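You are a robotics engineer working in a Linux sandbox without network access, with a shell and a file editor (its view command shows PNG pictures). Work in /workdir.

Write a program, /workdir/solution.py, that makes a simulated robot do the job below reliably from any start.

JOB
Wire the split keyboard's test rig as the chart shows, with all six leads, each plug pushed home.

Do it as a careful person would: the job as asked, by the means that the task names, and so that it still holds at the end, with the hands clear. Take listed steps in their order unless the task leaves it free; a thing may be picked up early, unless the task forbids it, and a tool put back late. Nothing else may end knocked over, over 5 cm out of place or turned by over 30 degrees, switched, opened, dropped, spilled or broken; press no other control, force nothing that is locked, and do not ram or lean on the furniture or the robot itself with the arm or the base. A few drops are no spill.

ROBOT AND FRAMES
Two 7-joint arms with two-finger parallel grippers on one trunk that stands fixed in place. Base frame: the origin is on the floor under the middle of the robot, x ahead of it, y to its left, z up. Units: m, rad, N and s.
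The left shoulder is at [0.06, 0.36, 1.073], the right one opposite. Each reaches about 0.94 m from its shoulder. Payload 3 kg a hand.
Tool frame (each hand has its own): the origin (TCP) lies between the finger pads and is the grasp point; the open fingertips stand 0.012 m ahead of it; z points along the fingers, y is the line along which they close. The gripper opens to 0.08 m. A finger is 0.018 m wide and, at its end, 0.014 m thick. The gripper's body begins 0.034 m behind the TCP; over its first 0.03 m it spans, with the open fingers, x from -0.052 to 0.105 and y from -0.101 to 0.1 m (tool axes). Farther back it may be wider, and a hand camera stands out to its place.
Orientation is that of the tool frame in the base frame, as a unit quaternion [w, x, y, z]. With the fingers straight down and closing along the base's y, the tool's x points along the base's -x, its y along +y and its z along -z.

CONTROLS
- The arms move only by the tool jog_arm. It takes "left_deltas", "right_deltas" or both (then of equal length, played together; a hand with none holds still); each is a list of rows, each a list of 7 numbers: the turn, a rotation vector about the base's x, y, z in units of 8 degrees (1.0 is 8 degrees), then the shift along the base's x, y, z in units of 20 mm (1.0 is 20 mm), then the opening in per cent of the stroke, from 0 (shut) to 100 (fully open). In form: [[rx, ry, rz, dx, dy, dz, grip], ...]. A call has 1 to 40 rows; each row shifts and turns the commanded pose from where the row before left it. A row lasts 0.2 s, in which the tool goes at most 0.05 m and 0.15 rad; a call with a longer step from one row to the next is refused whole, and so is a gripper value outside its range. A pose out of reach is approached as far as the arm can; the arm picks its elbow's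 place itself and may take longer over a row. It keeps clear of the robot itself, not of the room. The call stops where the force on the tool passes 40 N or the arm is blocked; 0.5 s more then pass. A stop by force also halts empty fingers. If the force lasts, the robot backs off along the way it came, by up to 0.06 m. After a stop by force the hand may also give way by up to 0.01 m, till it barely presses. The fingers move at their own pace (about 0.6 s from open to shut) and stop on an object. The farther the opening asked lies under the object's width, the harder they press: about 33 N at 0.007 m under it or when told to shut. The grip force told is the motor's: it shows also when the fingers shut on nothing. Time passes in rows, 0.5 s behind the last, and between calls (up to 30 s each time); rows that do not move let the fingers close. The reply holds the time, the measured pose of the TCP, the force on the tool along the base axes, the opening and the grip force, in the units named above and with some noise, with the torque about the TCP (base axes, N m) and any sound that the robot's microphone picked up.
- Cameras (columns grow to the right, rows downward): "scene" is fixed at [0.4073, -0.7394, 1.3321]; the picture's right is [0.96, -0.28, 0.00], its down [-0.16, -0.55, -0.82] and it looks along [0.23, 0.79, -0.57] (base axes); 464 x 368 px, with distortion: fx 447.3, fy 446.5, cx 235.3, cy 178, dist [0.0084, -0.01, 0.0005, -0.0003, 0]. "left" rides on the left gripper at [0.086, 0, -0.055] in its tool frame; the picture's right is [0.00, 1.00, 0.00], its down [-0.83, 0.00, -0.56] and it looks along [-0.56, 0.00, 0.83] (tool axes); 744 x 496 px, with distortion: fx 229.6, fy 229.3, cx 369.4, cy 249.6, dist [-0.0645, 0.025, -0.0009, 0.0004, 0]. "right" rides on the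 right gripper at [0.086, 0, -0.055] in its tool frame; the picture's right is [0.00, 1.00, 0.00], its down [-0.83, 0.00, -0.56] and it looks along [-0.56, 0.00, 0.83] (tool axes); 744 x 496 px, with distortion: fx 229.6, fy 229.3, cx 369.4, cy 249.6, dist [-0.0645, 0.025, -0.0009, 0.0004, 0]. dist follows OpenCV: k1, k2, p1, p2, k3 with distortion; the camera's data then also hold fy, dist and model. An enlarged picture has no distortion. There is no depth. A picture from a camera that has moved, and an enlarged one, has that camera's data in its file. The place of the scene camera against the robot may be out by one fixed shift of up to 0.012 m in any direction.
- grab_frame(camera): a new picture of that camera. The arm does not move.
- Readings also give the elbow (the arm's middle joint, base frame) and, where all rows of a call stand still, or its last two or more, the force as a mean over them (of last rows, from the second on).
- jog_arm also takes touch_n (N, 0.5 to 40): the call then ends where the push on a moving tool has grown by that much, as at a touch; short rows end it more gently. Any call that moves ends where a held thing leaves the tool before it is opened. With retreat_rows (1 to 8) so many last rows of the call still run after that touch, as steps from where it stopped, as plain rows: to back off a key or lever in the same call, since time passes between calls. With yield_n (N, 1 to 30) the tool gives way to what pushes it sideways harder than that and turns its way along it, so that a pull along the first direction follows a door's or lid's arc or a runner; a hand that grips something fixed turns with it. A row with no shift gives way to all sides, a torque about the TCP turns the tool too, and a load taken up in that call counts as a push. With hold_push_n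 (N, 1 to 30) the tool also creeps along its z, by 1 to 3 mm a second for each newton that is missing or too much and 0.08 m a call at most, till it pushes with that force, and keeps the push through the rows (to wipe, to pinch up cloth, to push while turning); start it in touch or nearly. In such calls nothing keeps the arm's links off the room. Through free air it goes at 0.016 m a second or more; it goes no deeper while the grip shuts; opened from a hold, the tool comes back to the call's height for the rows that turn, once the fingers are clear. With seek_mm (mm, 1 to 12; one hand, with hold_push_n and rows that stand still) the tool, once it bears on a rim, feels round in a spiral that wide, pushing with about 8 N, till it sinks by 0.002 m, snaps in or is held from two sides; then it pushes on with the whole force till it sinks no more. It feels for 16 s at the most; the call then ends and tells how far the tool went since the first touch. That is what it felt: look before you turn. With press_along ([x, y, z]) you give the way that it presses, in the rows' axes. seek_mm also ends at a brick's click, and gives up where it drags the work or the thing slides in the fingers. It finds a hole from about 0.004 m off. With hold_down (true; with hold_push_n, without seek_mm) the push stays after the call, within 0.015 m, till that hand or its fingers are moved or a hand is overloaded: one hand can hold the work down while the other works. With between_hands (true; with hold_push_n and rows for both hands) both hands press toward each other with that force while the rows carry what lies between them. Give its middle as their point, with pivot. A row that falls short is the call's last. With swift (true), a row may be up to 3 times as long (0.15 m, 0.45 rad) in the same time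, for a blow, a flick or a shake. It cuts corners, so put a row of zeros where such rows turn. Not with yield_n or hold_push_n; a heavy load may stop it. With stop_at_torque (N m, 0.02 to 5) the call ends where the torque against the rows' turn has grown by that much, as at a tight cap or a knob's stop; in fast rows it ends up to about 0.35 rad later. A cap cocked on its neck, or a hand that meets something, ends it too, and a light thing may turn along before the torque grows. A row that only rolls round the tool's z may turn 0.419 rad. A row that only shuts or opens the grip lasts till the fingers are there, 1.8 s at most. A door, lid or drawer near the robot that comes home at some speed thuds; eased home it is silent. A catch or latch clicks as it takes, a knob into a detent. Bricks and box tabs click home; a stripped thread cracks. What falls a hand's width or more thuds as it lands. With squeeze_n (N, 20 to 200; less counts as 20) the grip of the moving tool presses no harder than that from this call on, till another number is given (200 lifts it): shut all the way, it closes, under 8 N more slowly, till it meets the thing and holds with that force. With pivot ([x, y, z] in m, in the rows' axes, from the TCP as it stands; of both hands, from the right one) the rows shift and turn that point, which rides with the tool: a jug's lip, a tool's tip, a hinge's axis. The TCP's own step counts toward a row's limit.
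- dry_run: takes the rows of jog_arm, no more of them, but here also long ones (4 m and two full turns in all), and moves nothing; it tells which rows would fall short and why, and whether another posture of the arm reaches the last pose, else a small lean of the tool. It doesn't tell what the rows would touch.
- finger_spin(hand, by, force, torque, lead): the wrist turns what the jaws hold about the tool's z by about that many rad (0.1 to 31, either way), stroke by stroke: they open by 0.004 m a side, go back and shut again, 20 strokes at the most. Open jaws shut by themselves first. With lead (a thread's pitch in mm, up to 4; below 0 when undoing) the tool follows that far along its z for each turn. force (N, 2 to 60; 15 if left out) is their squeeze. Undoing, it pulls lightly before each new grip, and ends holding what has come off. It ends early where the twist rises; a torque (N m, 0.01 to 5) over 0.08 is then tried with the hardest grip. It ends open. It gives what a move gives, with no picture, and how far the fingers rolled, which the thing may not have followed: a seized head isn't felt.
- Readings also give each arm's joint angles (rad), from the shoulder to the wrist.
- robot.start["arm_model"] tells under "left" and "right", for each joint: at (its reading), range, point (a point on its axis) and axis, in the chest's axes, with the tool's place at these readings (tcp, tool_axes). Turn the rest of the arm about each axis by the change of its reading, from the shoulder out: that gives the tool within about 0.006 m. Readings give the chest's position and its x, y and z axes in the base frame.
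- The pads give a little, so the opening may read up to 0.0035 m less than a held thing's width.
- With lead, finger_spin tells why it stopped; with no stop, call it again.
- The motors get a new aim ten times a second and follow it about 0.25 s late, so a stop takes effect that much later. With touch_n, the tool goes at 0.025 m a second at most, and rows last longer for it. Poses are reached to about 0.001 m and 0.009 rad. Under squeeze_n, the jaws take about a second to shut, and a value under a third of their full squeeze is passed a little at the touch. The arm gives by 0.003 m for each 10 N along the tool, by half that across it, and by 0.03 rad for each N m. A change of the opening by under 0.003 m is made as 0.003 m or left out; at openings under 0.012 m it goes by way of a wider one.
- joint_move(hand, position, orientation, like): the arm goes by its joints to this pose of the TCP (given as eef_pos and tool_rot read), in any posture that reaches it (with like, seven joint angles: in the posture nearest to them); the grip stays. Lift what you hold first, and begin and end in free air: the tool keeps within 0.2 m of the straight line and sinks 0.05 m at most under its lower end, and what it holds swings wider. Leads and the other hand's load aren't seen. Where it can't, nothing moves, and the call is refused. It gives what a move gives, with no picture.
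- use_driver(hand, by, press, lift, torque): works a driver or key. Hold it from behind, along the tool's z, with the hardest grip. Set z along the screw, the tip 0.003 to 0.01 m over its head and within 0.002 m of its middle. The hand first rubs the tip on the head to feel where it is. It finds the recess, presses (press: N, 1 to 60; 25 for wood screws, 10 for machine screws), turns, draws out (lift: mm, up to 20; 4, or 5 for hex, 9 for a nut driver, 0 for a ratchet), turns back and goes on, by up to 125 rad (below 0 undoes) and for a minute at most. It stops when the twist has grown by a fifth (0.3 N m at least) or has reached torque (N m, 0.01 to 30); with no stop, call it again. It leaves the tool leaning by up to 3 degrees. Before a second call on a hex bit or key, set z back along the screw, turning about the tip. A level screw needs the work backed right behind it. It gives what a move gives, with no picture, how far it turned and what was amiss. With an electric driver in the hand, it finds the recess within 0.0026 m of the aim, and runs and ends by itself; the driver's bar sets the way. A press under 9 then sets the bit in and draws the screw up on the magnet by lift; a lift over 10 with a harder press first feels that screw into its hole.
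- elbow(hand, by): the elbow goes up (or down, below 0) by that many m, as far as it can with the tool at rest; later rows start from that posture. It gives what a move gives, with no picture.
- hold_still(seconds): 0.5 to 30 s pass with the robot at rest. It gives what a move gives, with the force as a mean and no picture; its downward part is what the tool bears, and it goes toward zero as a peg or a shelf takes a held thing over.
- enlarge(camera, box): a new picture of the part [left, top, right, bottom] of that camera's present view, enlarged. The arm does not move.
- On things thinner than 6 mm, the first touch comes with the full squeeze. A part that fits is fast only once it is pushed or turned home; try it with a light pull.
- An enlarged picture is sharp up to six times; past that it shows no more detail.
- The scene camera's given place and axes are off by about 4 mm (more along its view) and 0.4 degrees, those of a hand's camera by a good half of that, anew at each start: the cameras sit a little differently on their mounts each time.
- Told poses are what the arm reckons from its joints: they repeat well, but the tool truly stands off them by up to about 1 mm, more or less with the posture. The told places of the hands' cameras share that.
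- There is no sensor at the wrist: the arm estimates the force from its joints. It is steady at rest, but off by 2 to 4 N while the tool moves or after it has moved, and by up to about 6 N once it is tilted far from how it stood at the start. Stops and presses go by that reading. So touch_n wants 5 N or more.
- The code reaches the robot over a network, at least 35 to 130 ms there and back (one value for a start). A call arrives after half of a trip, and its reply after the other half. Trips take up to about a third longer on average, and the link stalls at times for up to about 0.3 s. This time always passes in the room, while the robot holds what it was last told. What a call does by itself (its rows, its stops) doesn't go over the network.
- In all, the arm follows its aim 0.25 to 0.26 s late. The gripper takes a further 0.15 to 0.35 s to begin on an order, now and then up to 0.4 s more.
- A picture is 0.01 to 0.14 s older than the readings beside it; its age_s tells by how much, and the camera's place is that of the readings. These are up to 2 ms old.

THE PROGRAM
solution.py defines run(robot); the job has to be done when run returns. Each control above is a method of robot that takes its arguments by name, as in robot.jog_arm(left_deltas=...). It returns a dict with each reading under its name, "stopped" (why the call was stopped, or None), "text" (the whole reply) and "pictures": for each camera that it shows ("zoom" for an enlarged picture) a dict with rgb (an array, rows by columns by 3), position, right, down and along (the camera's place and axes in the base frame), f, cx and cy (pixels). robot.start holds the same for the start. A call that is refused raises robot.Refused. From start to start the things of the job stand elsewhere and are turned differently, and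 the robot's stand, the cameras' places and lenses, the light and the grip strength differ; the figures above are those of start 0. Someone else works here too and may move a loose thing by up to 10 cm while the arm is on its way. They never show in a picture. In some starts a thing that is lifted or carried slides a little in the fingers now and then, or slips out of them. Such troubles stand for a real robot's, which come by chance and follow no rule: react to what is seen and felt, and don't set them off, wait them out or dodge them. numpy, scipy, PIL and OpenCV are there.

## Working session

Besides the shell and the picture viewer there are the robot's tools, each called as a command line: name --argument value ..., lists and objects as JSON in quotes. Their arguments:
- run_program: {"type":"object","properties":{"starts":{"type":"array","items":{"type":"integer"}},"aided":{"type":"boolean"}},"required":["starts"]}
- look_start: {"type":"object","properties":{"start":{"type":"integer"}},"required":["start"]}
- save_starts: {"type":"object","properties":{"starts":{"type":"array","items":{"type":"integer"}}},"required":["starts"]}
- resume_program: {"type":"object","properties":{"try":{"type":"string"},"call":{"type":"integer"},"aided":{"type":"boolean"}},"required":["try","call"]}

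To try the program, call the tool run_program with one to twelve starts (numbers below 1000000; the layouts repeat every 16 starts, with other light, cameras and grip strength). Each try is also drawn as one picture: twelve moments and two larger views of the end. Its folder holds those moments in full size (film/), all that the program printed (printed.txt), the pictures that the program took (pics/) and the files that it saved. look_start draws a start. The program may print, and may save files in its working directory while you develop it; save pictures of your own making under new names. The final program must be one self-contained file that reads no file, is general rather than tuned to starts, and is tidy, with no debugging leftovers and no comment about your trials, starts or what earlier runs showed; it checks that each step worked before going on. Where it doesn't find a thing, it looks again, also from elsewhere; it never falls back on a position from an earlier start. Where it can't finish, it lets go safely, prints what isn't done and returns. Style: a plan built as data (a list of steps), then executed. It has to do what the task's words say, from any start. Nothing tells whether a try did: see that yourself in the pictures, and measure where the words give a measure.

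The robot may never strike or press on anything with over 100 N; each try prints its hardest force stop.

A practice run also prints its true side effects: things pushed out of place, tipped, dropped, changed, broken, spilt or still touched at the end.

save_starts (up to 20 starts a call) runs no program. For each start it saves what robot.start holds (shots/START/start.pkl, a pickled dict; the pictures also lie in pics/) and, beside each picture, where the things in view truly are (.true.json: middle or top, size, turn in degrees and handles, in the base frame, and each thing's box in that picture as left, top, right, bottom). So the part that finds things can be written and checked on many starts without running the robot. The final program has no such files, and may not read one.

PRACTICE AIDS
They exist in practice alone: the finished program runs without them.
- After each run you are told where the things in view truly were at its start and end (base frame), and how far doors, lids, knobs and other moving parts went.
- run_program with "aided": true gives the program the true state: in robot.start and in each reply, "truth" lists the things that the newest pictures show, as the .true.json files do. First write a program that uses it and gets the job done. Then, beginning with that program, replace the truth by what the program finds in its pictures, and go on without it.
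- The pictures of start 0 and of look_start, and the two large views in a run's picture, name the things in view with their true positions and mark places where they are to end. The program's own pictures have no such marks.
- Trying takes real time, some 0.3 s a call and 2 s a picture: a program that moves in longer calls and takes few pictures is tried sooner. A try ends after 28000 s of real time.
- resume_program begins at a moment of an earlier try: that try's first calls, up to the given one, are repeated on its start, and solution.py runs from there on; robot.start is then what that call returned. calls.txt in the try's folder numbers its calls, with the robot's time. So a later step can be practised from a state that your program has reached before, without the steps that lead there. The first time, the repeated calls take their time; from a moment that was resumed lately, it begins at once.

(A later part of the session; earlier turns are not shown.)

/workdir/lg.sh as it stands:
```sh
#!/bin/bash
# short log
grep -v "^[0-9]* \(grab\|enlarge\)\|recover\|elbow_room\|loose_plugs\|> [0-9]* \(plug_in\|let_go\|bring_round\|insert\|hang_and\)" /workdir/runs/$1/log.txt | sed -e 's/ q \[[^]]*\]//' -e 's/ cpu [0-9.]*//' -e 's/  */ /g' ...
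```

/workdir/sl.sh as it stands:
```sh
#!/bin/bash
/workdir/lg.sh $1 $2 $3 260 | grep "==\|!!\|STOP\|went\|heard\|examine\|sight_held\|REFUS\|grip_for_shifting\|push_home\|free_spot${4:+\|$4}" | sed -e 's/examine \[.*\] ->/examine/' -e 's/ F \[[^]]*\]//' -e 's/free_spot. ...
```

```bash
cd /workdir && ./sl.sh 016_start50 240 340 "grip_for_plugging\|close_on" | cut -c1-150; ./sl.sh 016_start53 170 262 "grip_for_plugging"; ./sl.sh 016_start58 170 262 "grip_for_plugging"
```

```text
 > 242 ([-5.6961 -0.6183 10.3806] ang 75.7 q0.76)
245 t421 r 3 [0.7857, -0.2262, 0.8051] gap 0.0108 STOP: sank went: [0.0004, 0.0015, -0.0052]
246 t423 r 16 [0.7857, -0.2263, 0.8051] gap 0.0108 STOP: touch T7
250 t426 r 1 [0.7831, -0.2259, 0.8002] gap 0.0108 heard: snap
 > 251 push True
== 253 white tester USB]
 > 263 examine [<white [ 0.7247 -0.0819 0.7462] az51 p0.9 r2 q0.75>
 > 267 close_on [right held([-5.2153 0. 10.2955] ang 72.1 q0.00) <white [ 0.7247 -0.0819 0.7462] az51 p0.9 r2 q0.75> [ 0.7203 -0.0
 > 267 grip_for_plugging [right held([-5.2153 0. 10.2955] ang 72.1 q0.00) white tester USB <white [ 0.7247 -0.0819 0.7462] az51 p0
 > 270 spot [ 0.592 -0.0353 0.7408]
 > 276 ([-5.9047 -0.4114 12.9171] ang 74.4 q0.96)
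279 t486 r 3 [0.7809, -0.0116, 0.8044] gap 0.0152 STOP: sank went: [-0.0007, -0.0017, -0.0045]
280 t488 r 16 [0.7808, -0.0116, 0.8045] gap 0.0152 STOP: touch T7
283 t491 r 1 [0.7805, -0.0115, 0.7996] gap 0.0152 heard: snap
 > 284 push True
== 286 white left USB]
 > 295 examine [<white [ 0.6059 -0.0329 0.7468] az160 p-0.0 r20 q0.79>
 > 301 close_on [right <white [ 0.6059 -0.0329 0.7468] az160 p-0.0 r20 q0.79> [ 0.6122 -0.0352 0.755 ] M 0.0340 [0.0132 0.0166]] -
 > 301 grip_for_plugging [right white left USB <white [ 0.6059 -0.0329 0.7468] az160 p-0.0 r20 q0.79> 0.0275] -> False
 > 305 close_on [right held([-0.4409 0. 7.4994] ang 90.0 q0.00) <white [ 0.6059 -0.0329 0.7468] az160 p-0.0 r20 q0.79> [ 0.6059 -0
 > 305 shift True
 > 305 spot [ 0.6035 -0.0153 0.7408]
 > 320 examine [<white [ 0.6044 -0.0134 0.7486] az171 p-0.8 r34 q0.77>
 > 326 close_on [right <white [ 0.6044 -0.0134 0.7486] az171 p-0.8 r34 q0.77> [ 0.6111 -0.0145 0.7568] M 0.0340 [0.0132 0.0166]] -
 > 326 grip_for_plugging [right white left USB <white [ 0.6044 -0.0134 0.7486] az171 p-0.8 r34 q0.77> 0.0275] -> False
 > 330 close_on [right held([0.002 0. 6.7625] ang 91.0 q0.00) <white [ 0.6044 -0.0134 0.7486] az171 p-0.8 r34 q0.77> [ 0.6044 -0.0
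 > 330 shift True
 > 330 spot [ 0.6035 -0.0153 0.7408]
 > 178 examine [<white [ 0.7104 -0.0792 0.745 ] az5 p-0.9 r5 q0.72>
 > 182 grip_for_plugging [right held([-3.0956 -0. 11.7626] ang 72.2 q0.00) white tester USB <white [ 0.7104 -0.0792 0.745 ] az5 p-
 > 185 spot [ 0.5969 -0.1129 0.7423]
 > 191 ([-4.2486 -0.533 13.2584] ang 71.0 q0.90)
194 t380 r 3 [0.7788, -0.0597, 0.8029] gap 0.015 went: [-0.0019, -0.0004, -0.0027]
195 t382 r 16 [0.7788, -0.0596, 0.8029] gap 0.015 STOP: touch T7
202 t388 r 1 [0.7781, -0.0598, 0.7978] gap 0.015 heard: snap
 > 203 push True
== 205 white left USB]
 > 215 examine [<white [ 0.5597 -0.1026 0.7477] az-159 p0.9 r94 q0.75>
 > 219 shift True
 > 219 spot [ 0.6024 -0.0929 0.7423]
 > 234 examine [<white [ 0.5903 -0.0825 0.7444] az-133 p1.0 r3 q0.80>
 > 238 shift True
 > 238 spot [ 0.6039 -0.0929 0.7423]
 > 253 examine [<white [ 0.5974 -0.0898 0.7455] az-146 p2.0 r-8 q0.66>
 > 257 grip_for_plugging [right held([-4.5049 0. 10.8845] ang 75.4 q0.00) white left USB <white [ 0.5974 -0.0898 0.7455] az-146 p2
 > 262 ([-7.5127 -0.1717 12.2397] ang 82.5 q0.77)
 > 177 examine [<white [0.7043 0.0075 0.7441] az-9 p-0.4 r-2 q0.78>
 > 181 grip_for_plugging [left held([-3.5614 0. 12.494 ] ang 72.0 q0.00) white tester USB <white [0.7043 0.0075 0.7441] az-9 p-0.4
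 > 184 spot [ 0.5887 -0.012 0.7419]
 > 190 ([-4.7208 0.9081 12.8528] ang 71.6 q0.93)
193 t363 l 3 [0.7805, 0.0396, 0.8041] gap 0.0151 STOP: sank went: [-0.0008, -0.0001, -0.0024]
194 t365 l 16 [0.7802, 0.0396, 0.804] gap 0.0151 STOP: touch T7
197 t368 l 1 [0.7802, 0.04, 0.7991] gap 0.0151 heard: snap
 > 198 push True
== 200 white left USB]
 > 209 examine [<white [ 0.6492 -0.0311 0.7504] az-150 p14.5 r-88 q0.81>
 > 213 shift True
 > 213 spot [0.6017 0.005 0.7419]
 > 228 examine [<white [0.6058 0.0182 0.7439] az-167 p-0.8 r3 q0.81>
 > 232 shift True
 > 232 spot [0.6017 0.005 0.7419]
 > 247 examine [<white [0.6035 0.0051 0.7433] az-168 p0.4 r2 q0.80>
 > 251 grip_for_plugging [left held([-4.58 -0. 12.5869] ang 75.0 q0.00) white left USB <white [0.6035 0.0051 0.7433] az-168 p0.4 r
 > 256 ([-5.5384 0.8084 11.4449] ang 75.1 q0.92)
259 t465 l 3 [0.7839, 0.1835, 0.8048] gap 0.0151 STOP: sank went: [-0.0011, 0.0004, -0.0024]
260 t466 l 16 [0.7839, 0.1835, 0.8048] gap 0.0151 STOP: touch T7
262 t468 l 1 [0.7834, 0.1834, 0.8001] gap 0.0151 heard: snap
```

```bash
cd /workdir && cat x1.py | head -60; ./lg.sh 016_start50 292 330 170
```

```text
import numpy as np, cv2
from scipy.spatial.transform import Rotation
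np.set_printoptions(precision=1, suppress=True, linewidth=200)
H='right'
def run(robot):
    r=robot.hold_still(seconds=0.5); p0=np.array(r[H+'_eef_pos']); f0=np.array(r[H+'_wrist_force']); cmd=np.zeros(3)
    def look(tag):
        o=robot.grab_frame(camera='scene')
        t=[t for t in o.get('truth',[]) if t['name']=='red plug' and abs(t['centre'][1]-p0[1])<0.015]
        print('    ',tag,t and (t[0]['centre'],t[0]['tilt'],t[0]['foot_top_z']))
    def to(c,see=False):
        nonlocal cmd
        c=np.array(c,float); d=(c-cmd)/20; cmd=c
        o=robot.jog_arm(**{H+'_deltas':[[0,0,0,*d,0],[0]*7,[0]*7]})
        m=(np.array(o[H+'_eef_pos'])-p0)*1000; f=np.array(o[H+'_wrist_force'])-f0
        print('cmd',c,'meas',m,'F',f,'T',np.array(o[H+'_ft_torque'])*100,'SNAP' if 'snap' in o['text'] else '')
        if see: look('')
        return 'snap' in o['text']
    look('start')
    for c in ([0,0,-1.5],[-1.5,0,-1.5],[-3,0,-1.5],[-4.5,0,-1.5],[-6,0,-1.5],[-3,0,-1.5],[0,0,-1.5],[1.5,0,-1.5],[3,0,-1.5],[0,0,-1.5],[0,1.5,-1.5],[0,3,-1.5],[0,0,-1.5],[0,-1.5,-1.5],[0,-3,-1.5],[0,0,-1.5]):
        if to(c,abs(c[0])+abs(c[1])>=3): return
    for z in (4,6,8,10,12):
        if to([-2-0.2*z,-0.04*z,-z]): break
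    look('end')
293 t503 jog_a r 2 [0.543, -0.0156, 0.8329] z [-0.12 0.05 -0.99] gap 0.0798 F [0.1, -1.5, 0.4] 
 > 295 examine [right <white [ 0.6015 -0.0322 0.7433] az160 p0.0 r0 q1.00>] -> [<white [ 0.6059 -0.0329 0.7468] az160 p-0.0 r20 q0.79> .]
296 t507 jog_a r 2 [0.6119, -0.0354, 0.8148] z [-0.24 0.09 -0.97] gap 0.0338 F [-0.8, -0.8, 0.2] 
297 t508 jog_a r 3 [0.6128, -0.0347, 0.7741] z [-0.24 0.1 -0.96] gap 0.0338 F [0.2, -0.6, 0.4] 
298 t510 jog_a r 11 [0.6126, -0.0359, 0.7548] z [-0.24 0.1 -0.96] gap 0.0338 F [0.3, -0.8, 1.7] T7
299 t512 jog_a r 1 [0.6126, -0.0358, 0.7548] z [-0.24 0.09 -0.97] gap 0.0168 F [0.2, -0.5, 1.5] 
300 t513 jog_a r 1 [0.6126, -0.0358, 0.7548] z [-0.24 0.09 -0.97] gap 0.0338 F [0.1, -0.5, 1.5] 
301 t515 jog_a r 5 [0.612, -0.0352, 0.8142] z [-0.24 0.1 -0.97] gap 0.0338 F [-0.4, -0.5, -0.7] 
 > 301 close_on [right <white [ 0.6059 -0.0329 0.7468] az160 p-0.0 r20 q0.79> [ 0.6122 -0.0352 0.755 ] M 0.0340 [0.0132 0.0166]] -> False
 > 301 grip_for_plugging [right white left USB <white [ 0.6059 -0.0329 0.7468] az160 p-0.0 r20 q0.79> 0.0275] -> False
302 t516 jog_a r 2 [0.6057, -0.0325, 0.8144] z [ 0. -0. -1.] gap 0.0239 F [0.0, -2.1, 0.5] 
303 t518 jog_a r 3 [0.6055, -0.033, 0.7728] z [ 0. 0. -1.] gap 0.0239 F [-0.5, -0.8, 0.9] 
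304 t520 jog_a r 10 [0.6063, -0.0331, 0.7539] z [ 0. -0. -1.] gap 0.0239 F [-0.8, -1.2, 0.9] T7
305 t521 jog_a r 1 [0.6063, -0.033, 0.7543] z [ 0. 0. -1.] gap 0.0168 F [-0.7, -0.4, 1.7] 
 > 305 close_on [right held([-0.4409 0. 7.4994] ang 90.0 q0.00) <white [ 0.6059 -0.0329 0.7468] az160 p-0.0 r20 q0.79> [ 0.6059 -0.0329 0.7543] M 0.0240 [0.0050 0.0210] 0
 > 305 grip_for_shifting [right held([-0.4409 0. 7.4994] ang 90.0 q0.00) <white [ 0.6059 -0.0329 0.7468] az160 p-0.0 r20 q0.79> .] -> True
 > 305 free_spot [. right held([-0.4409 0. 7.4994] ang 90.0 q0.00) white [ 0.6035 -0.0098 0.7388] 0.0360 0.1200 <white [ 0.6059 -0.0329 0.7468] az160 p-0.0 r20 q0.79>] ->
306 t523 jog_a r 6 [0.6036, -0.0157, 0.849] z [ 0. -0. -1.] gap 0.0168 F [-0.4, -2.5, -0.7] 
307 t524 jog_a r 3 [0.6042, -0.0149, 0.8484] z [ 0. -0. -1.] gap 0.0168 F [0.3, -1.4, -0.2] 
308 t526 jog_a r 5 [0.6034, -0.0145, 0.7816] z [-0. -0.01 -1. ] gap 0.0168 F [0.0, -0.9, 0.6] 
309 t528 jog_a r 9 [0.6052, -0.0159, 0.7564] z [-0. 0.01 -1. ] gap 0.0168 F [1.0, -1.4, -0.6] T7
310 t529 jog_a r 1 [0.605, -0.0159, 0.7564] z [-0. 0.01 -1. ] gap 0.0269 F [0.8, -1.5, -0.3] 
311 t531 jog_a r 5 [0.6044, -0.0164, 0.8383] z [-0. 0.01 -1. ] gap 0.0269 F [-0.4, -2.2, 0.2] 
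 > 311 lay_down [right white . <white [ 0.6059 -0.0329 0.7468] az160 p-0.0 r20 q0.79> 0] -> None
312 t533 jog_a r 3 [0.644, -0.0151, 0.9087] z [ 0. 0. -1.] gap 0.08 F [-0.7, -2.4, 0.3] 
 > 314 find_plug [. white left USB] -> [<white [ 0.5995 -0.0123 0.7433] az170 p0.0 r0 q1.00> .]
315 t535 jog_a r 4 [0.5522, 0.0674, 0.8337] z [-0.14 0.02 -0.99] gap 0.08 F [0.0, -1.3, 0.4] 
318 t537 jog_a r 2 [0.5391, -0.0064, 0.8335] z [-0.14 0.03 -0.99] gap 0.08 F [0.3, -0.6, 1.1] 
 > 320 examine [right <white [ 0.5995 -0.0123 0.7433] az170 p0.0 r0 q1.00>] -> [<white [ 0.6044 -0.0134 0.7486] az171 p-0.8 r34 q0.77> .]
321 t541 jog_a r 2 [0.611, -0.0139, 0.8162] z [-0.27 0.05 -0.96] gap 0.0336 F [0.7, -1.7, -0.7] 
322 t542 jog_a r 3 [0.6113, -0.0146, 0.7751] z [-0.27 0.05 -0.96] gap 0.0336 F [-1.1, -0.3, 0.0] 
323 t545 jog_a r 10 [0.6114, -0.0148, 0.7563] z [-0.27 0.04 -0.96] gap 0.0336 F [0.3, 0.0, 0.1] T7
324 t546 jog_a r 1 [0.6114, -0.0148, 0.7563] z [-0.27 0.04 -0.96] gap 0.017 F [0.4, 0.0, 0.1] 
325 t547 jog_a r 1 [0.6114, -0.0148, 0.7563] z [-0.27 0.04 -0.96] gap 0.034 F [0.3, 0.0, 0.2] 
326 t549 jog_a r 5 [0.6111, -0.0141, 0.8166] z [-0.26 0.04 -0.96] gap 0.034 F [0.9, -1.0, -1.4] 
 > 326 close_on [right <white [ 0.6044 -0.0134 0.7486] az171 p-0.8 r34 q0.77> [ 0.6111 -0.0145 0.7568] M 0.0340 [0.0132 0.0166]] -> False
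 > 326 grip_for_plugging [right white left USB <white [ 0.6044 -0.0134 0.7486] az171 p-0.8 r34 q0.77> 0.0275] -> False
327 t550 jog_a r 2 [0.6044, -0.0136, 0.8171] z [-0.01 0. -1. ] gap 0.0239 F [-0.4, -1.3, 0.0] 
328 t552 jog_a r 3 [0.6044, -0.0133, 0.7739] z [ 0. 0. -1.] gap 0.0239 F [-0.4, -0.7, 1.0] 
329 t554 jog_a r 10 [0.6044, -0.0129, 0.7554] z [ 0. -0.01 -1. ] gap 0.0239 F [-0.3, -2.1, 0.9] T7
330 t555 jog_a r 1 [0.6045, -0.0128, 0.7554] z [ 0. -0.01 -1. ] gap 0.017 F [-0.3, -2.1, 0.8] 
 > 330 close_on [right held([0.002 0. 6.7625] ang 91.0 q0.00) <white [ 0.6044 -0.0134 0.7486] az171 p-0.8 r34 q0.77> [ 0.6044 -0.0134 0.7561] M 0.0240 [0.0050 0.0210] 0.0
 > 330 grip_for_shifting [right held([0.002 0. 6.7625] ang 91.0 q0.00) <white [ 0.6044 -0.0134 0.7486] az171 p-0.8 r34 q0.77> .] -> True
 > 330 free_spot [. right held([0.002 0. 6.7625] ang 91.0 q0.00) white [ 0.6035 -0.0098 0.7388] 0.0360 0.1200 <white [ 0.6044 -0.0134 0.7486] az171 p-0.8 r34 q0.77>] -> [
```

```bash
cd /workdir && cat > x2.py <<'P'
import numpy as np, cv2
from scipy.spatial.transform import Rotation
np.set_printoptions(precision=1, suppress=True, linewidth=200)
H='right'
def run(robot):
    r=robot.hold_still(seconds=0.5); p0=np.array(r[H+'_eef_pos']); f0=np.array(r[H+'_wrist_force']); cmd=np.zeros(3); ang=0
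    R=Rotation.from_quat(np.roll(r[H+'_tool_rot'],-1)).as_matrix()
    def look(tag):
        o=robot.enlarge(camera=H,box=[322,250,422,350])
        t=[t for t in o.get('truth',[]) if t['name']=='white plug' and t['centre'][0]<0.7]
        print('    ',tag,t and (t[0]['centre'],t[0]['yaw'],t[0]['tilt'],t[0]['foot_top_z']))
    def to(c,g=0,a=0,see=False):
        nonlocal cmd,ang
        c=np.array(c,float); d=(c-cmd)/20; cmd=c; w=R[:,1]*(a-ang)/8; ang=a
        n=int(max(abs(d).max()/0.2,np.linalg.norm(w)/0.5))+1
        o=robot.jog_arm(**{H+'_deltas':[[*(w/n),*(d/n),g]]*n})
        m=(np.array(o[H+'_eef_pos'])-p0)*1000; f=np.array(o[H+'_wrist_force'])-f0
        print('cmd',c,a,'meas',m,'F',f,'gap',o[H+'_finger_gap'],o['stopped'])
        if see: look('')
    look('start')
    for up in (3,1.5,0):
        to([0,0,up],42); to([0,0,up],0,see=True)
        for z in (-2,-5,-8,-11): to([0,0,z],0,see=z==-11)
        to([0,0,up],0,see=True)
        to([0,0,up],42,see=True)
P
cp x2.py solution.py
```

```text
(no output)
```

resume_program --try "016_start50" --call 323 --aided true

```text
start 50: the program ran to its end; ended at 570 s after 38 calls; force stops 0; side effects: none; picture: runs/017_start50/film.png
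truly, at the start (base frame, m): yellow scan lead middle [0.58, 0.218, 0.743]; yellow plug middle [0.686, 0.242, 0.745], turned -88.0 degrees; yellow plug middle [0.687, 0.2, 0.745], turned -88.0 degrees; red power lead middle [0.599, 0.111, 0.743]; red plug middle [0.703, 0.138, 0.746], turned -87.0 degrees; red plug middle [0.705, 0.096, 0.746], turned -87.0 degrees; blue link lead middle [0.597, 0.046, 0.743]; blue plug middle [0.704, 0.065, 0.745], turned -91.0 degrees; blue plug middle [0.703, 0.023, 0.745], turned -91.0 degrees; white usb lead middle [0.613, -0.085, 0.745]; white plug middle [0.705, -0.034, 0.744], turned -72.0 degrees; white plug middle [0.718, -0.075, 0.744], turned -72.0 degrees; red power lead middle [0.519, -0.074, 0.742]; red plug middle [0.625, -0.062, 0.746], turned -95.0 degrees; red plug middle [0.621, -0.103, 0.746], turned -95.0 degrees; yellow scan lead middle [0.557, -0.216, 0.743]
truly, at the end (base frame, m): yellow scan lead middle [0.58, 0.218, 0.743]; yellow plug middle [0.686, 0.242, 0.745], turned -88.0 degrees; yellow plug middle [0.687, 0.2, 0.745], turned -88.0 degrees; red power lead middle [0.858, 0.114, 0.82]; red plug middle [0.833, 0.014, 0.793], turned 92.0 degrees; red plug middle [0.79, 0.212, 0.793], turned -42.0 degrees; blue link lead middle [0.597, 0.046, 0.743]; blue plug middle [0.704, 0.065, 0.746], turned -91.0 degrees; blue plug middle [0.703, 0.023, 0.746], turned -91.0 degrees; white usb lead middle [0.731, 0.026, 0.774]; white plug middle [0.599, -0.008, 0.748], turned -105.0 degrees; white plug middle [0.79, -0.011, 0.794], turned 90.0 degrees; red power lead middle [0.848, -0.122, 0.827]; red plug middle [0.791, -0.227, 0.793], turned -61.0 degrees; red plug middle [0.833, -0.034, 0.793], turned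 103.0 degrees; yellow scan lead middle [0.557, -0.216, 0.743]
56])
cmd [0. 0. 3.] 0 meas [-0.1 -0.1  3.2] F [-0.3 -0.2 -0.3] gap 0.0336 None
cmd [0. 0. 3.] 0 meas [-0.1 -0.1  3.1] F [-0.4 -0.1 -0.3] gap 0.0168 None
      ([0.603, -0.013, 0.749], -99.0, 91, [0.74, 0.757])
cmd [ 0.  0. -2.] 0 meas [-0.1  0.2  2.2] F [-2.6 -1.7  7.8] gap 0.0168 None
cmd [ 0.  0. -5.] 0 meas [0.4 0.4 1.8] F [-3.3 -2.8 13.3] gap 0.0168 None
cmd [ 0.  0. -8.] 0 meas [ 1.2 -0.3 -2.6] F [-3.1 -3.7 11.9] gap 0.0152 None
cmd [  0.   0. -11.] 0 meas [ 1.5  0.1 -2.7] F [-3.9 -3.5 19.1] gap 0.0152 None
      ([0.604, -0.013, 0.744], -100.0, 91, [0.74, 0.749])
cmd [0. 0. 3.] 0 meas [-0.3 -0.2  2.8] F [ 0.1 -1.  -0.7] gap 0.0152 None
      ([0.602, -0.013, 0.75], -100.0, 91, [0.745, 0.754])
cmd [0. 0. 3.] 0 meas [-0.3 -0.1  2.7] F [ 0.1 -1.  -0.7] gap 0.0331 None
      ([0.602, -0.011, 0.748], -105.0, 90, [0.74, 0.756])
cmd [0.  0.  1.5] 0 meas [-0.4 -0.1  1.7] F [ 0.1 -1.1 -0.3] gap 0.0331 None
cmd [0.  0.  1.5] 0 meas [-0.4 -0.2  1.5] F [ 0.  -1.3 -0.3] gap 0.015 None
      ([0.601, -0.013, 0.745], -99.0, 92, [0.74, 0.751])
cmd [ 0.  0. -2.] 0 meas [0.1 0.2 1.3] F [-1.7 -2.1  6. ] gap 0.015 None
cmd [ 0.  0. -5.] 0 meas [0.4 0.6 0.9] F [-2.1 -2.8 11.2] gap 0.015 None
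cmd [ 0.  0. -8.] 0 meas [0.7 0.7 0. ] F [-4.5 -2.7 16.7] gap 0.015 None
cmd [  0.   0. -11.] 0 meas [ 1.3  1.  -0.8] F [-5.4 -3.8 21.8] gap 0.015 None
      ([0.602, -0.011, 0.744], -99.0, 90, [0.74, 0.749])
cmd [0.  0.  1.5] 0 meas [-1.   0.5  1.4] F [-0.1 -1.1 -0.9] gap 0.015 None
      ([0.6, -0.012, 0.746], -99.0, 90, [0.742, 0.751])
cmd [0.  0.  1.5] 0 meas [-0.5  0.5  1.7] F [-0.2 -1.3 -0.5] gap 0.0338 None
      ([0.601, -0.009, 0.748], -106.0, 90, [0.74, 0.756])
cmd [0. 0. 0.] 0 meas [-0.1  0.4  0. ] F [-0.3 -1.3 -0.4] gap 0.0338 None
cmd [0. 0. 0.] 0 meas [-0.2  0.4 -0.1] F [-0.2 -1.5 -0.4] gap 0.015 None
      ([0.599, -0.012, 0.746], -99.0, 94, [0.74, 0.752])
cmd [ 0.  0. -2.] 0 meas [ 0.1  0.6 -0.8] F [-1.1 -1.9  2.8] gap 0.015 None
cmd [ 0.  0. -5.] 0 meas [ 0.5  0.8 -1. ] F [-2.7 -2.9  8.4] gap 0.015 None
cmd [ 0.  0. -8.] 0 meas [ 0.7  1.1 -1.3] F [-3.  -3.7 13.9] gap 0.015 None
cmd [  0.   0. -11.] 0 meas [ 1.2  1.3 -1.6] F [-5.2 -3.3 19.9] gap 0.015 None
      ([0.6, -0.011, 0.745], -99.0, 93, [0.739, 0.75])
cmd [0. 0. 0.] 0 meas [-0.5 -0.2 -0.5] F [ 0.6 -1.1 -0.8] gap 0.015 None
      ([0.599, -0.012, 0.746], -99.0, 93, [0.74, 0.752])
cmd [0. 0. 0.] 0 meas [-0.5 -0.1 -0.5] F [ 0.3 -1.1 -1. ] gap 0.0338 None
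      ([0.599, -0.008, 0.748], -105.0, 90, [0.74, 0.756])
```

```bash
cd /workdir && cat > pl.py <<'P'
import sys,re,numpy as np
# pl.py RUN from to: compact push log
R,a,b=sys.argv[1],int(sys.argv[2]),int(sys.argv[3]); p0=None; out=[]
for l in open('runs/%s/log.txt'%R):
    m=re.match(r'(\d+) t\d+ jog_a (\w) (\d+) (\[.*?\]) z .* gap (\S+) F (\[.*?\])',l)
    if m and a<=int(m[1])<=b:
        p=np.array(eval(m[4]))*1000; f=np.array(eval(m[6]))
        if p0 is None: p0=p; print('p0',p0.round(1))
        d=p-p0
        out.append('%s (%.1f %.1f %.1f|%.0f %.0f %.0f)%s%s'%(m[1],*d,*f,' g%.1f'%(float(m[5])*1000) if not out or 'g' in sys.argv[4:] else '',' SNAP' if 'snap' in l else ' stop' if 'STOP' in l else ''))
print(' '.join(out))
P
grep -n "feel_for_hole\|push_home\|take_aim" runs/016_start53/log.txt | sed -e 's/held(\[[^]]*\]//' | cut -c1-150 | sed -n '19,26p;34,37p'; grep "feel_for_hole\|push_home" runs/016_start63/log.txt | cut -c1-30 | sed -n '15,18p'; grep "feel_for_hole\|push_home" runs/016_start57/log.txt | cut -c1-30 | sed -n '9,10p'
```

```text
389:  > 299 take_aim [left  ang 74.1 q0.81) yellow tester SCAN L] -> [[ 0.7805 -0.0143  0.8156] M] cpu 0.9
392:  > 301 feel_for_hole [left  ang 74.1 q0.81) [ 0.7805 -0.0143  0.8156] 3] -> True cpu 0.0
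416:  > 324 push_home [left  ang 74.1 q0.81) tester SCAN L] -> False cpu 0.1
469:  > 361 take_aim [left  ang 74.9 q0.77) yellow tester SCAN L] -> [[ 0.7812 -0.0145  0.8138] M] cpu 0.9
472:  > 363 feel_for_hole [left  ang 74.9 q0.77) [ 0.7812 -0.0145  0.8138] 3] -> True cpu 0.0
494:  > 384 push_home [left  ang 74.9 q0.77) tester SCAN L] -> True cpu 0.1
525:  > 405 take_aim [left  ang 76.8 q0.78) yellow left SCAN] -> [[0.7801 0.1212 0.814 ] M] cpu 0.9
528:  > 407 feel_for_hole [left  ang 76.8 q0.78) [0.7801 0.1212 0.814 ] 3] -> True cpu 0.0
676:  > 516 take_aim [right  ang 78.2 q0.73) blue left LINK] -> [[0.7794 0.0404 0.8134] M] cpu 1.1
679:  > 518 feel_for_hole [right  ang 78.2 q0.73) [0.7794 0.0404 0.8134] 3] -> True cpu 0.0
698:  > 536 push_home [right  ang 78.2 q0.73) left LINK] -> True cpu 0.1
729:  > 557 take_aim [right  ang 78.5 q0.76) blue right LINK] -> [[ 0.7895 -0.1692  0.8151] M] cpu 0.9
  > 322 feel_for_hole [left he
  > 345 push_home [left held([
  > 352 push_home [left held([
  > 381 feel_for_hole [right h
  > 208 feel_for_hole [left he
  > 236 push_home [left held([
```

```bash
cd /workdir && python pl.py 016_start53 300 325; python pl.py 016_start53 362 384; python pl.py 016_start53 517 536; python pl.py 016_start63 321 353; grep "take_aim" runs/016_start63/log.txt | sed -n 8p | cut -c1-200;  grep "take_aim" runs/016_start57/log.txt | sed -n 5p | cut -c1-200; python pl.py 016_start57 207 237
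```

```text
p0 [780.4 -14.4 819.2]
300 (0.0 0.0 0.0|0 -2 2) g9.7 301 (2.2 -0.8 -14.9|-0 -2 2) stop 302 (2.1 -0.8 -14.9|-1 -2 2) stop 303 (2.0 -0.7 -14.9|3 -3 10) 304 (1.9 -0.7 -14.9|1 -2 15) 305 (1.9 -0.8 -15.2|0 -1 18) 306 (1.8 -0.7 -15.6|1 -2 19) 307 (1.7 -0.7 -16.0|1 -2 20) 308 (1.5 -0.7 -16.6|6 -3 18) 309 (0.0 -0.8 -18.2|2 -1 19) 310 (-0.7 -0.7 -18.4|5 -4 18) 311 (-0.8 -0.6 -18.9|-0 -3 23) 312 (-1.2 -0.5 -19.7|8 -6 20) 313 (-1.1 -0.6 -20.5|-3 -5 22) 314 (0.4 -0.9 -21.2|-6 -1 22) 315 (0.7 -0.9 -21.6|-13 2 24) 316 (1.2 -0.7 -22.2|-16 3 25) 317 (0.7 -0.6 -22.5|0 -3 18) 318 (0.1 -0.7 -22.7|-5 -0 26) 319 (-0.5 -0.7 -23.3|3 -5 21) 320 (-0.6 -0.7 -23.4|1 -3 26) 321 (-0.7 -0.7 -23.5|5 -5 24) 322 (-0.7 -0.7 -23.5|5 -4 27) 323 (-0.5 -0.9 -24.1|-4 -2 28) 324 (0.0 -0.9 -23.3|-1 -2 4) 325 (0.3 -1.0 -15.4|-2 -1 4)
p0 [780.5 -14.  817.9]
362 (0.0 0.0 0.0|-1 -1 2) g9.7 363 (0.3 -1.1 -13.8|2 -3 2) stop 364 (0.3 -1.1 -13.8|3 -3 1) stop 365 (0.0 -1.1 -13.9|5 -3 9) 366 (-0.1 -1.1 -13.9|2 -2 14) 367 (-0.1 -1.1 -14.1|1 -1 18) 368 (-0.1 -1.1 -14.3|1 -0 19) 369 (-0.4 -0.9 -14.4|7 -3 19) 370 (-0.5 -0.9 -14.5|11 -5 17) 371 (-0.6 -0.9 -14.5|11 -3 21) 372 (-0.4 -1.0 -14.7|-0 -1 24) 373 (0.6 -1.3 -16.7|-7 2 23) 374 (1.7 -1.4 -16.9|-7 2 20) 375 (2.1 -1.3 -17.1|-11 2 22) 376 (1.0 -1.1 -17.3|5 -2 18) 377 (0.8 -1.0 -17.3|4 -2 21) 378 (0.6 -1.1 -17.8|3 -1 25) 379 (0.2 -1.0 -18.2|7 -3 25) 380 (-0.5 -1.0 -18.4|10 -4 24) 381 (-0.6 -1.0 -18.6|9 -4 26) 382 (-0.5 -1.1 -18.6|-1 -1 29) 383 (0.5 -1.0 -23.9|-1 -1 20) SNAP 384 (0.8 -1.1 -23.6|-0 -1 4)
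p0 [779.8  40.4 817. ]
517 (0.0 0.0 0.0|0 1 2) g9.7 518 (0.4 -0.4 -14.2|1 2 3) stop 519 (0.4 -0.4 -14.2|-1 0 3) stop 520 (0.2 -0.4 -14.3|1 -0 10) 521 (0.1 -0.4 -14.4|-1 -2 16) 522 (0.0 -0.4 -14.4|0 -0 18) 523 (-0.1 -0.4 -14.5|-1 -1 21) 524 (-0.1 -0.2 -14.6|4 1 20) 525 (-0.1 -0.2 -14.6|4 1 21) 526 (-0.1 -0.2 -14.6|8 1 20) 527 (-0.2 -0.3 -14.6|10 3 21) 528 (0.1 -0.1 -15.0|-2 -2 25) 529 (1.7 -0.7 -17.1|-3 -1 22) 530 (2.4 -0.3 -17.4|-8 -3 22) 531 (2.9 -0.3 -17.7|-11 -4 24) 532 (2.4 -0.6 -17.8|6 2 18) 533 (2.3 -0.6 -17.9|5 1 22) 534 (2.3 -0.6 -17.9|4 0 26) 535 (1.9 -0.5 -19.7|9 5 17) SNAP 536 (2.3 -0.1 -20.9|0 1 1)
p0 [683.2 123.1 815.5]
321 (0.0 0.0 0.0|-0 -2 0) g9.7 322 (-0.3 0.4 -10.0|1 -3 3) stop 323 (-0.3 0.3 -9.9|1 -2 3) stop 324 (-0.7 0.4 -10.4|1 -2 14) 325 (-0.7 0.1 -12.1|1 -1 16) 326 (-0.8 0.2 -12.5|1 -2 20) 327 (-1.5 0.1 -12.4|5 -3 19) 328 (-1.6 0.1 -12.9|5 -3 22) 329 (-2.0 0.1 -13.5|9 -2 20) 330 (-0.9 0.0 -14.0|0 -2 23) 331 (-0.1 -0.2 -14.8|-5 -1 24) 332 (0.4 -0.2 -15.1|-8 0 23) 333 (0.5 -0.2 -15.1|-12 -1 24) 334 (0.1 -0.1 -15.2|5 -3 19) 335 (0.1 -0.1 -15.2|4 -3 24) 336 (-0.4 0.1 -16.6|3 -2 26) 337 (-0.7 0.1 -17.5|3 -2 27) 338 (-1.0 0.2 -17.4|8 -4 25) 339 (-1.3 0.0 -17.7|6 -3 28) 340 (-2.2 0.1 -18.3|9 -4 27) 341 (-1.4 -0.2 -18.9|0 -2 28) 342 (-1.1 0.0 -19.2|-3 -3 29) 343 (-0.7 0.0 -19.7|-9 -2 30) 344 (-0.1 0.2 -21.1|-14 -0 29) 345 (-0.1 0.2 -21.2|-1 -2 2) 346 (-0.2 0.3 -21.0|-3 -2 -6) stop 347 (-0.2 0.3 -20.7|-1 -2 0) 348 (-0.9 -1.9 -11.1|-0 -3 -0) 349 (-0.8 -0.3 -10.6|-1 1 1) 350 (-1.2 -0.4 -11.3|-2 -0 1) stop 351 (-1.3 -0.4 -13.1|2 2 11) SNAP 352 (-1.0 -0.5 -12.9|-0 3 2) 353 (-1.0 -0.6 -12.9|-0 -2 1)
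  > 320 take_aim [left held([-4.0057  1.3541  8.6106] ang 75.8 q0.76) yellow left SCAN] -> [[0.6829 0.1233 0.8116] M] cpu 0.8
  > 206 take_aim [left held([-5.5542 -0.2668 12.3804] ang 71.9 q0.94) white tester USB] -> [[0.7804 0.0895 0.8113] M] cpu 0.6
p0 [780.2  89.5 814.9]
207 (0.0 0.0 0.0|-2 -1 -2) g15.1 208 (-3.6 0.1 -11.7|9 0 7) 209 (-3.8 0.2 -11.6|7 -1 -3) stop 210 (-3.7 0.1 -11.5|5 1 8) 211 (-3.8 0.1 -11.6|4 1 11) 212 (-4.0 0.1 -11.7|4 0 16) 213 (-3.9 0.0 -11.7|-2 3 18) 214 (-3.3 -0.1 -12.0|-4 3 18) 215 (-3.4 0.0 -12.2|5 -0 14) 216 (-3.5 -0.1 -12.2|6 1 16) 217 (-4.6 0.2 -12.6|8 -1 16) 218 (-6.7 0.0 -13.3|9 -1 14) 219 (-7.0 0.0 -13.4|8 -0 14) 220 (-7.2 0.0 -13.5|8 0 16) 221 (-9.6 0.1 -14.3|8 -1 15) 222 (-8.7 -0.2 -14.3|-7 2 20) 223 (-8.6 -0.2 -14.3|-6 2 20) 224 (-8.2 -0.2 -14.3|-7 2 22) 225 (-6.6 -0.2 -14.2|-7 2 24) 226 (-3.9 0.0 -14.9|-6 2 22) 227 (-3.8 0.1 -15.2|4 -2 20) 228 (-3.9 0.1 -15.3|5 -0 20) 229 (-4.0 0.2 -15.4|3 -1 23) 230 (-4.8 0.2 -15.7|9 -2 20) 231 (-5.0 0.2 -15.9|8 -2 22) 232 (-7.4 0.4 -17.1|9 -3 20) 233 (-7.9 0.4 -17.4|8 -2 22) 234 (-10.2 0.4 -18.5|7 -3 20) 235 (-11.2 0.1 -18.7|5 -2 22) 236 (-12.3 0.3 -16.3|4 -0 -1) 237 (-13.6 0.0 -11.3|3 -0 -4)
```

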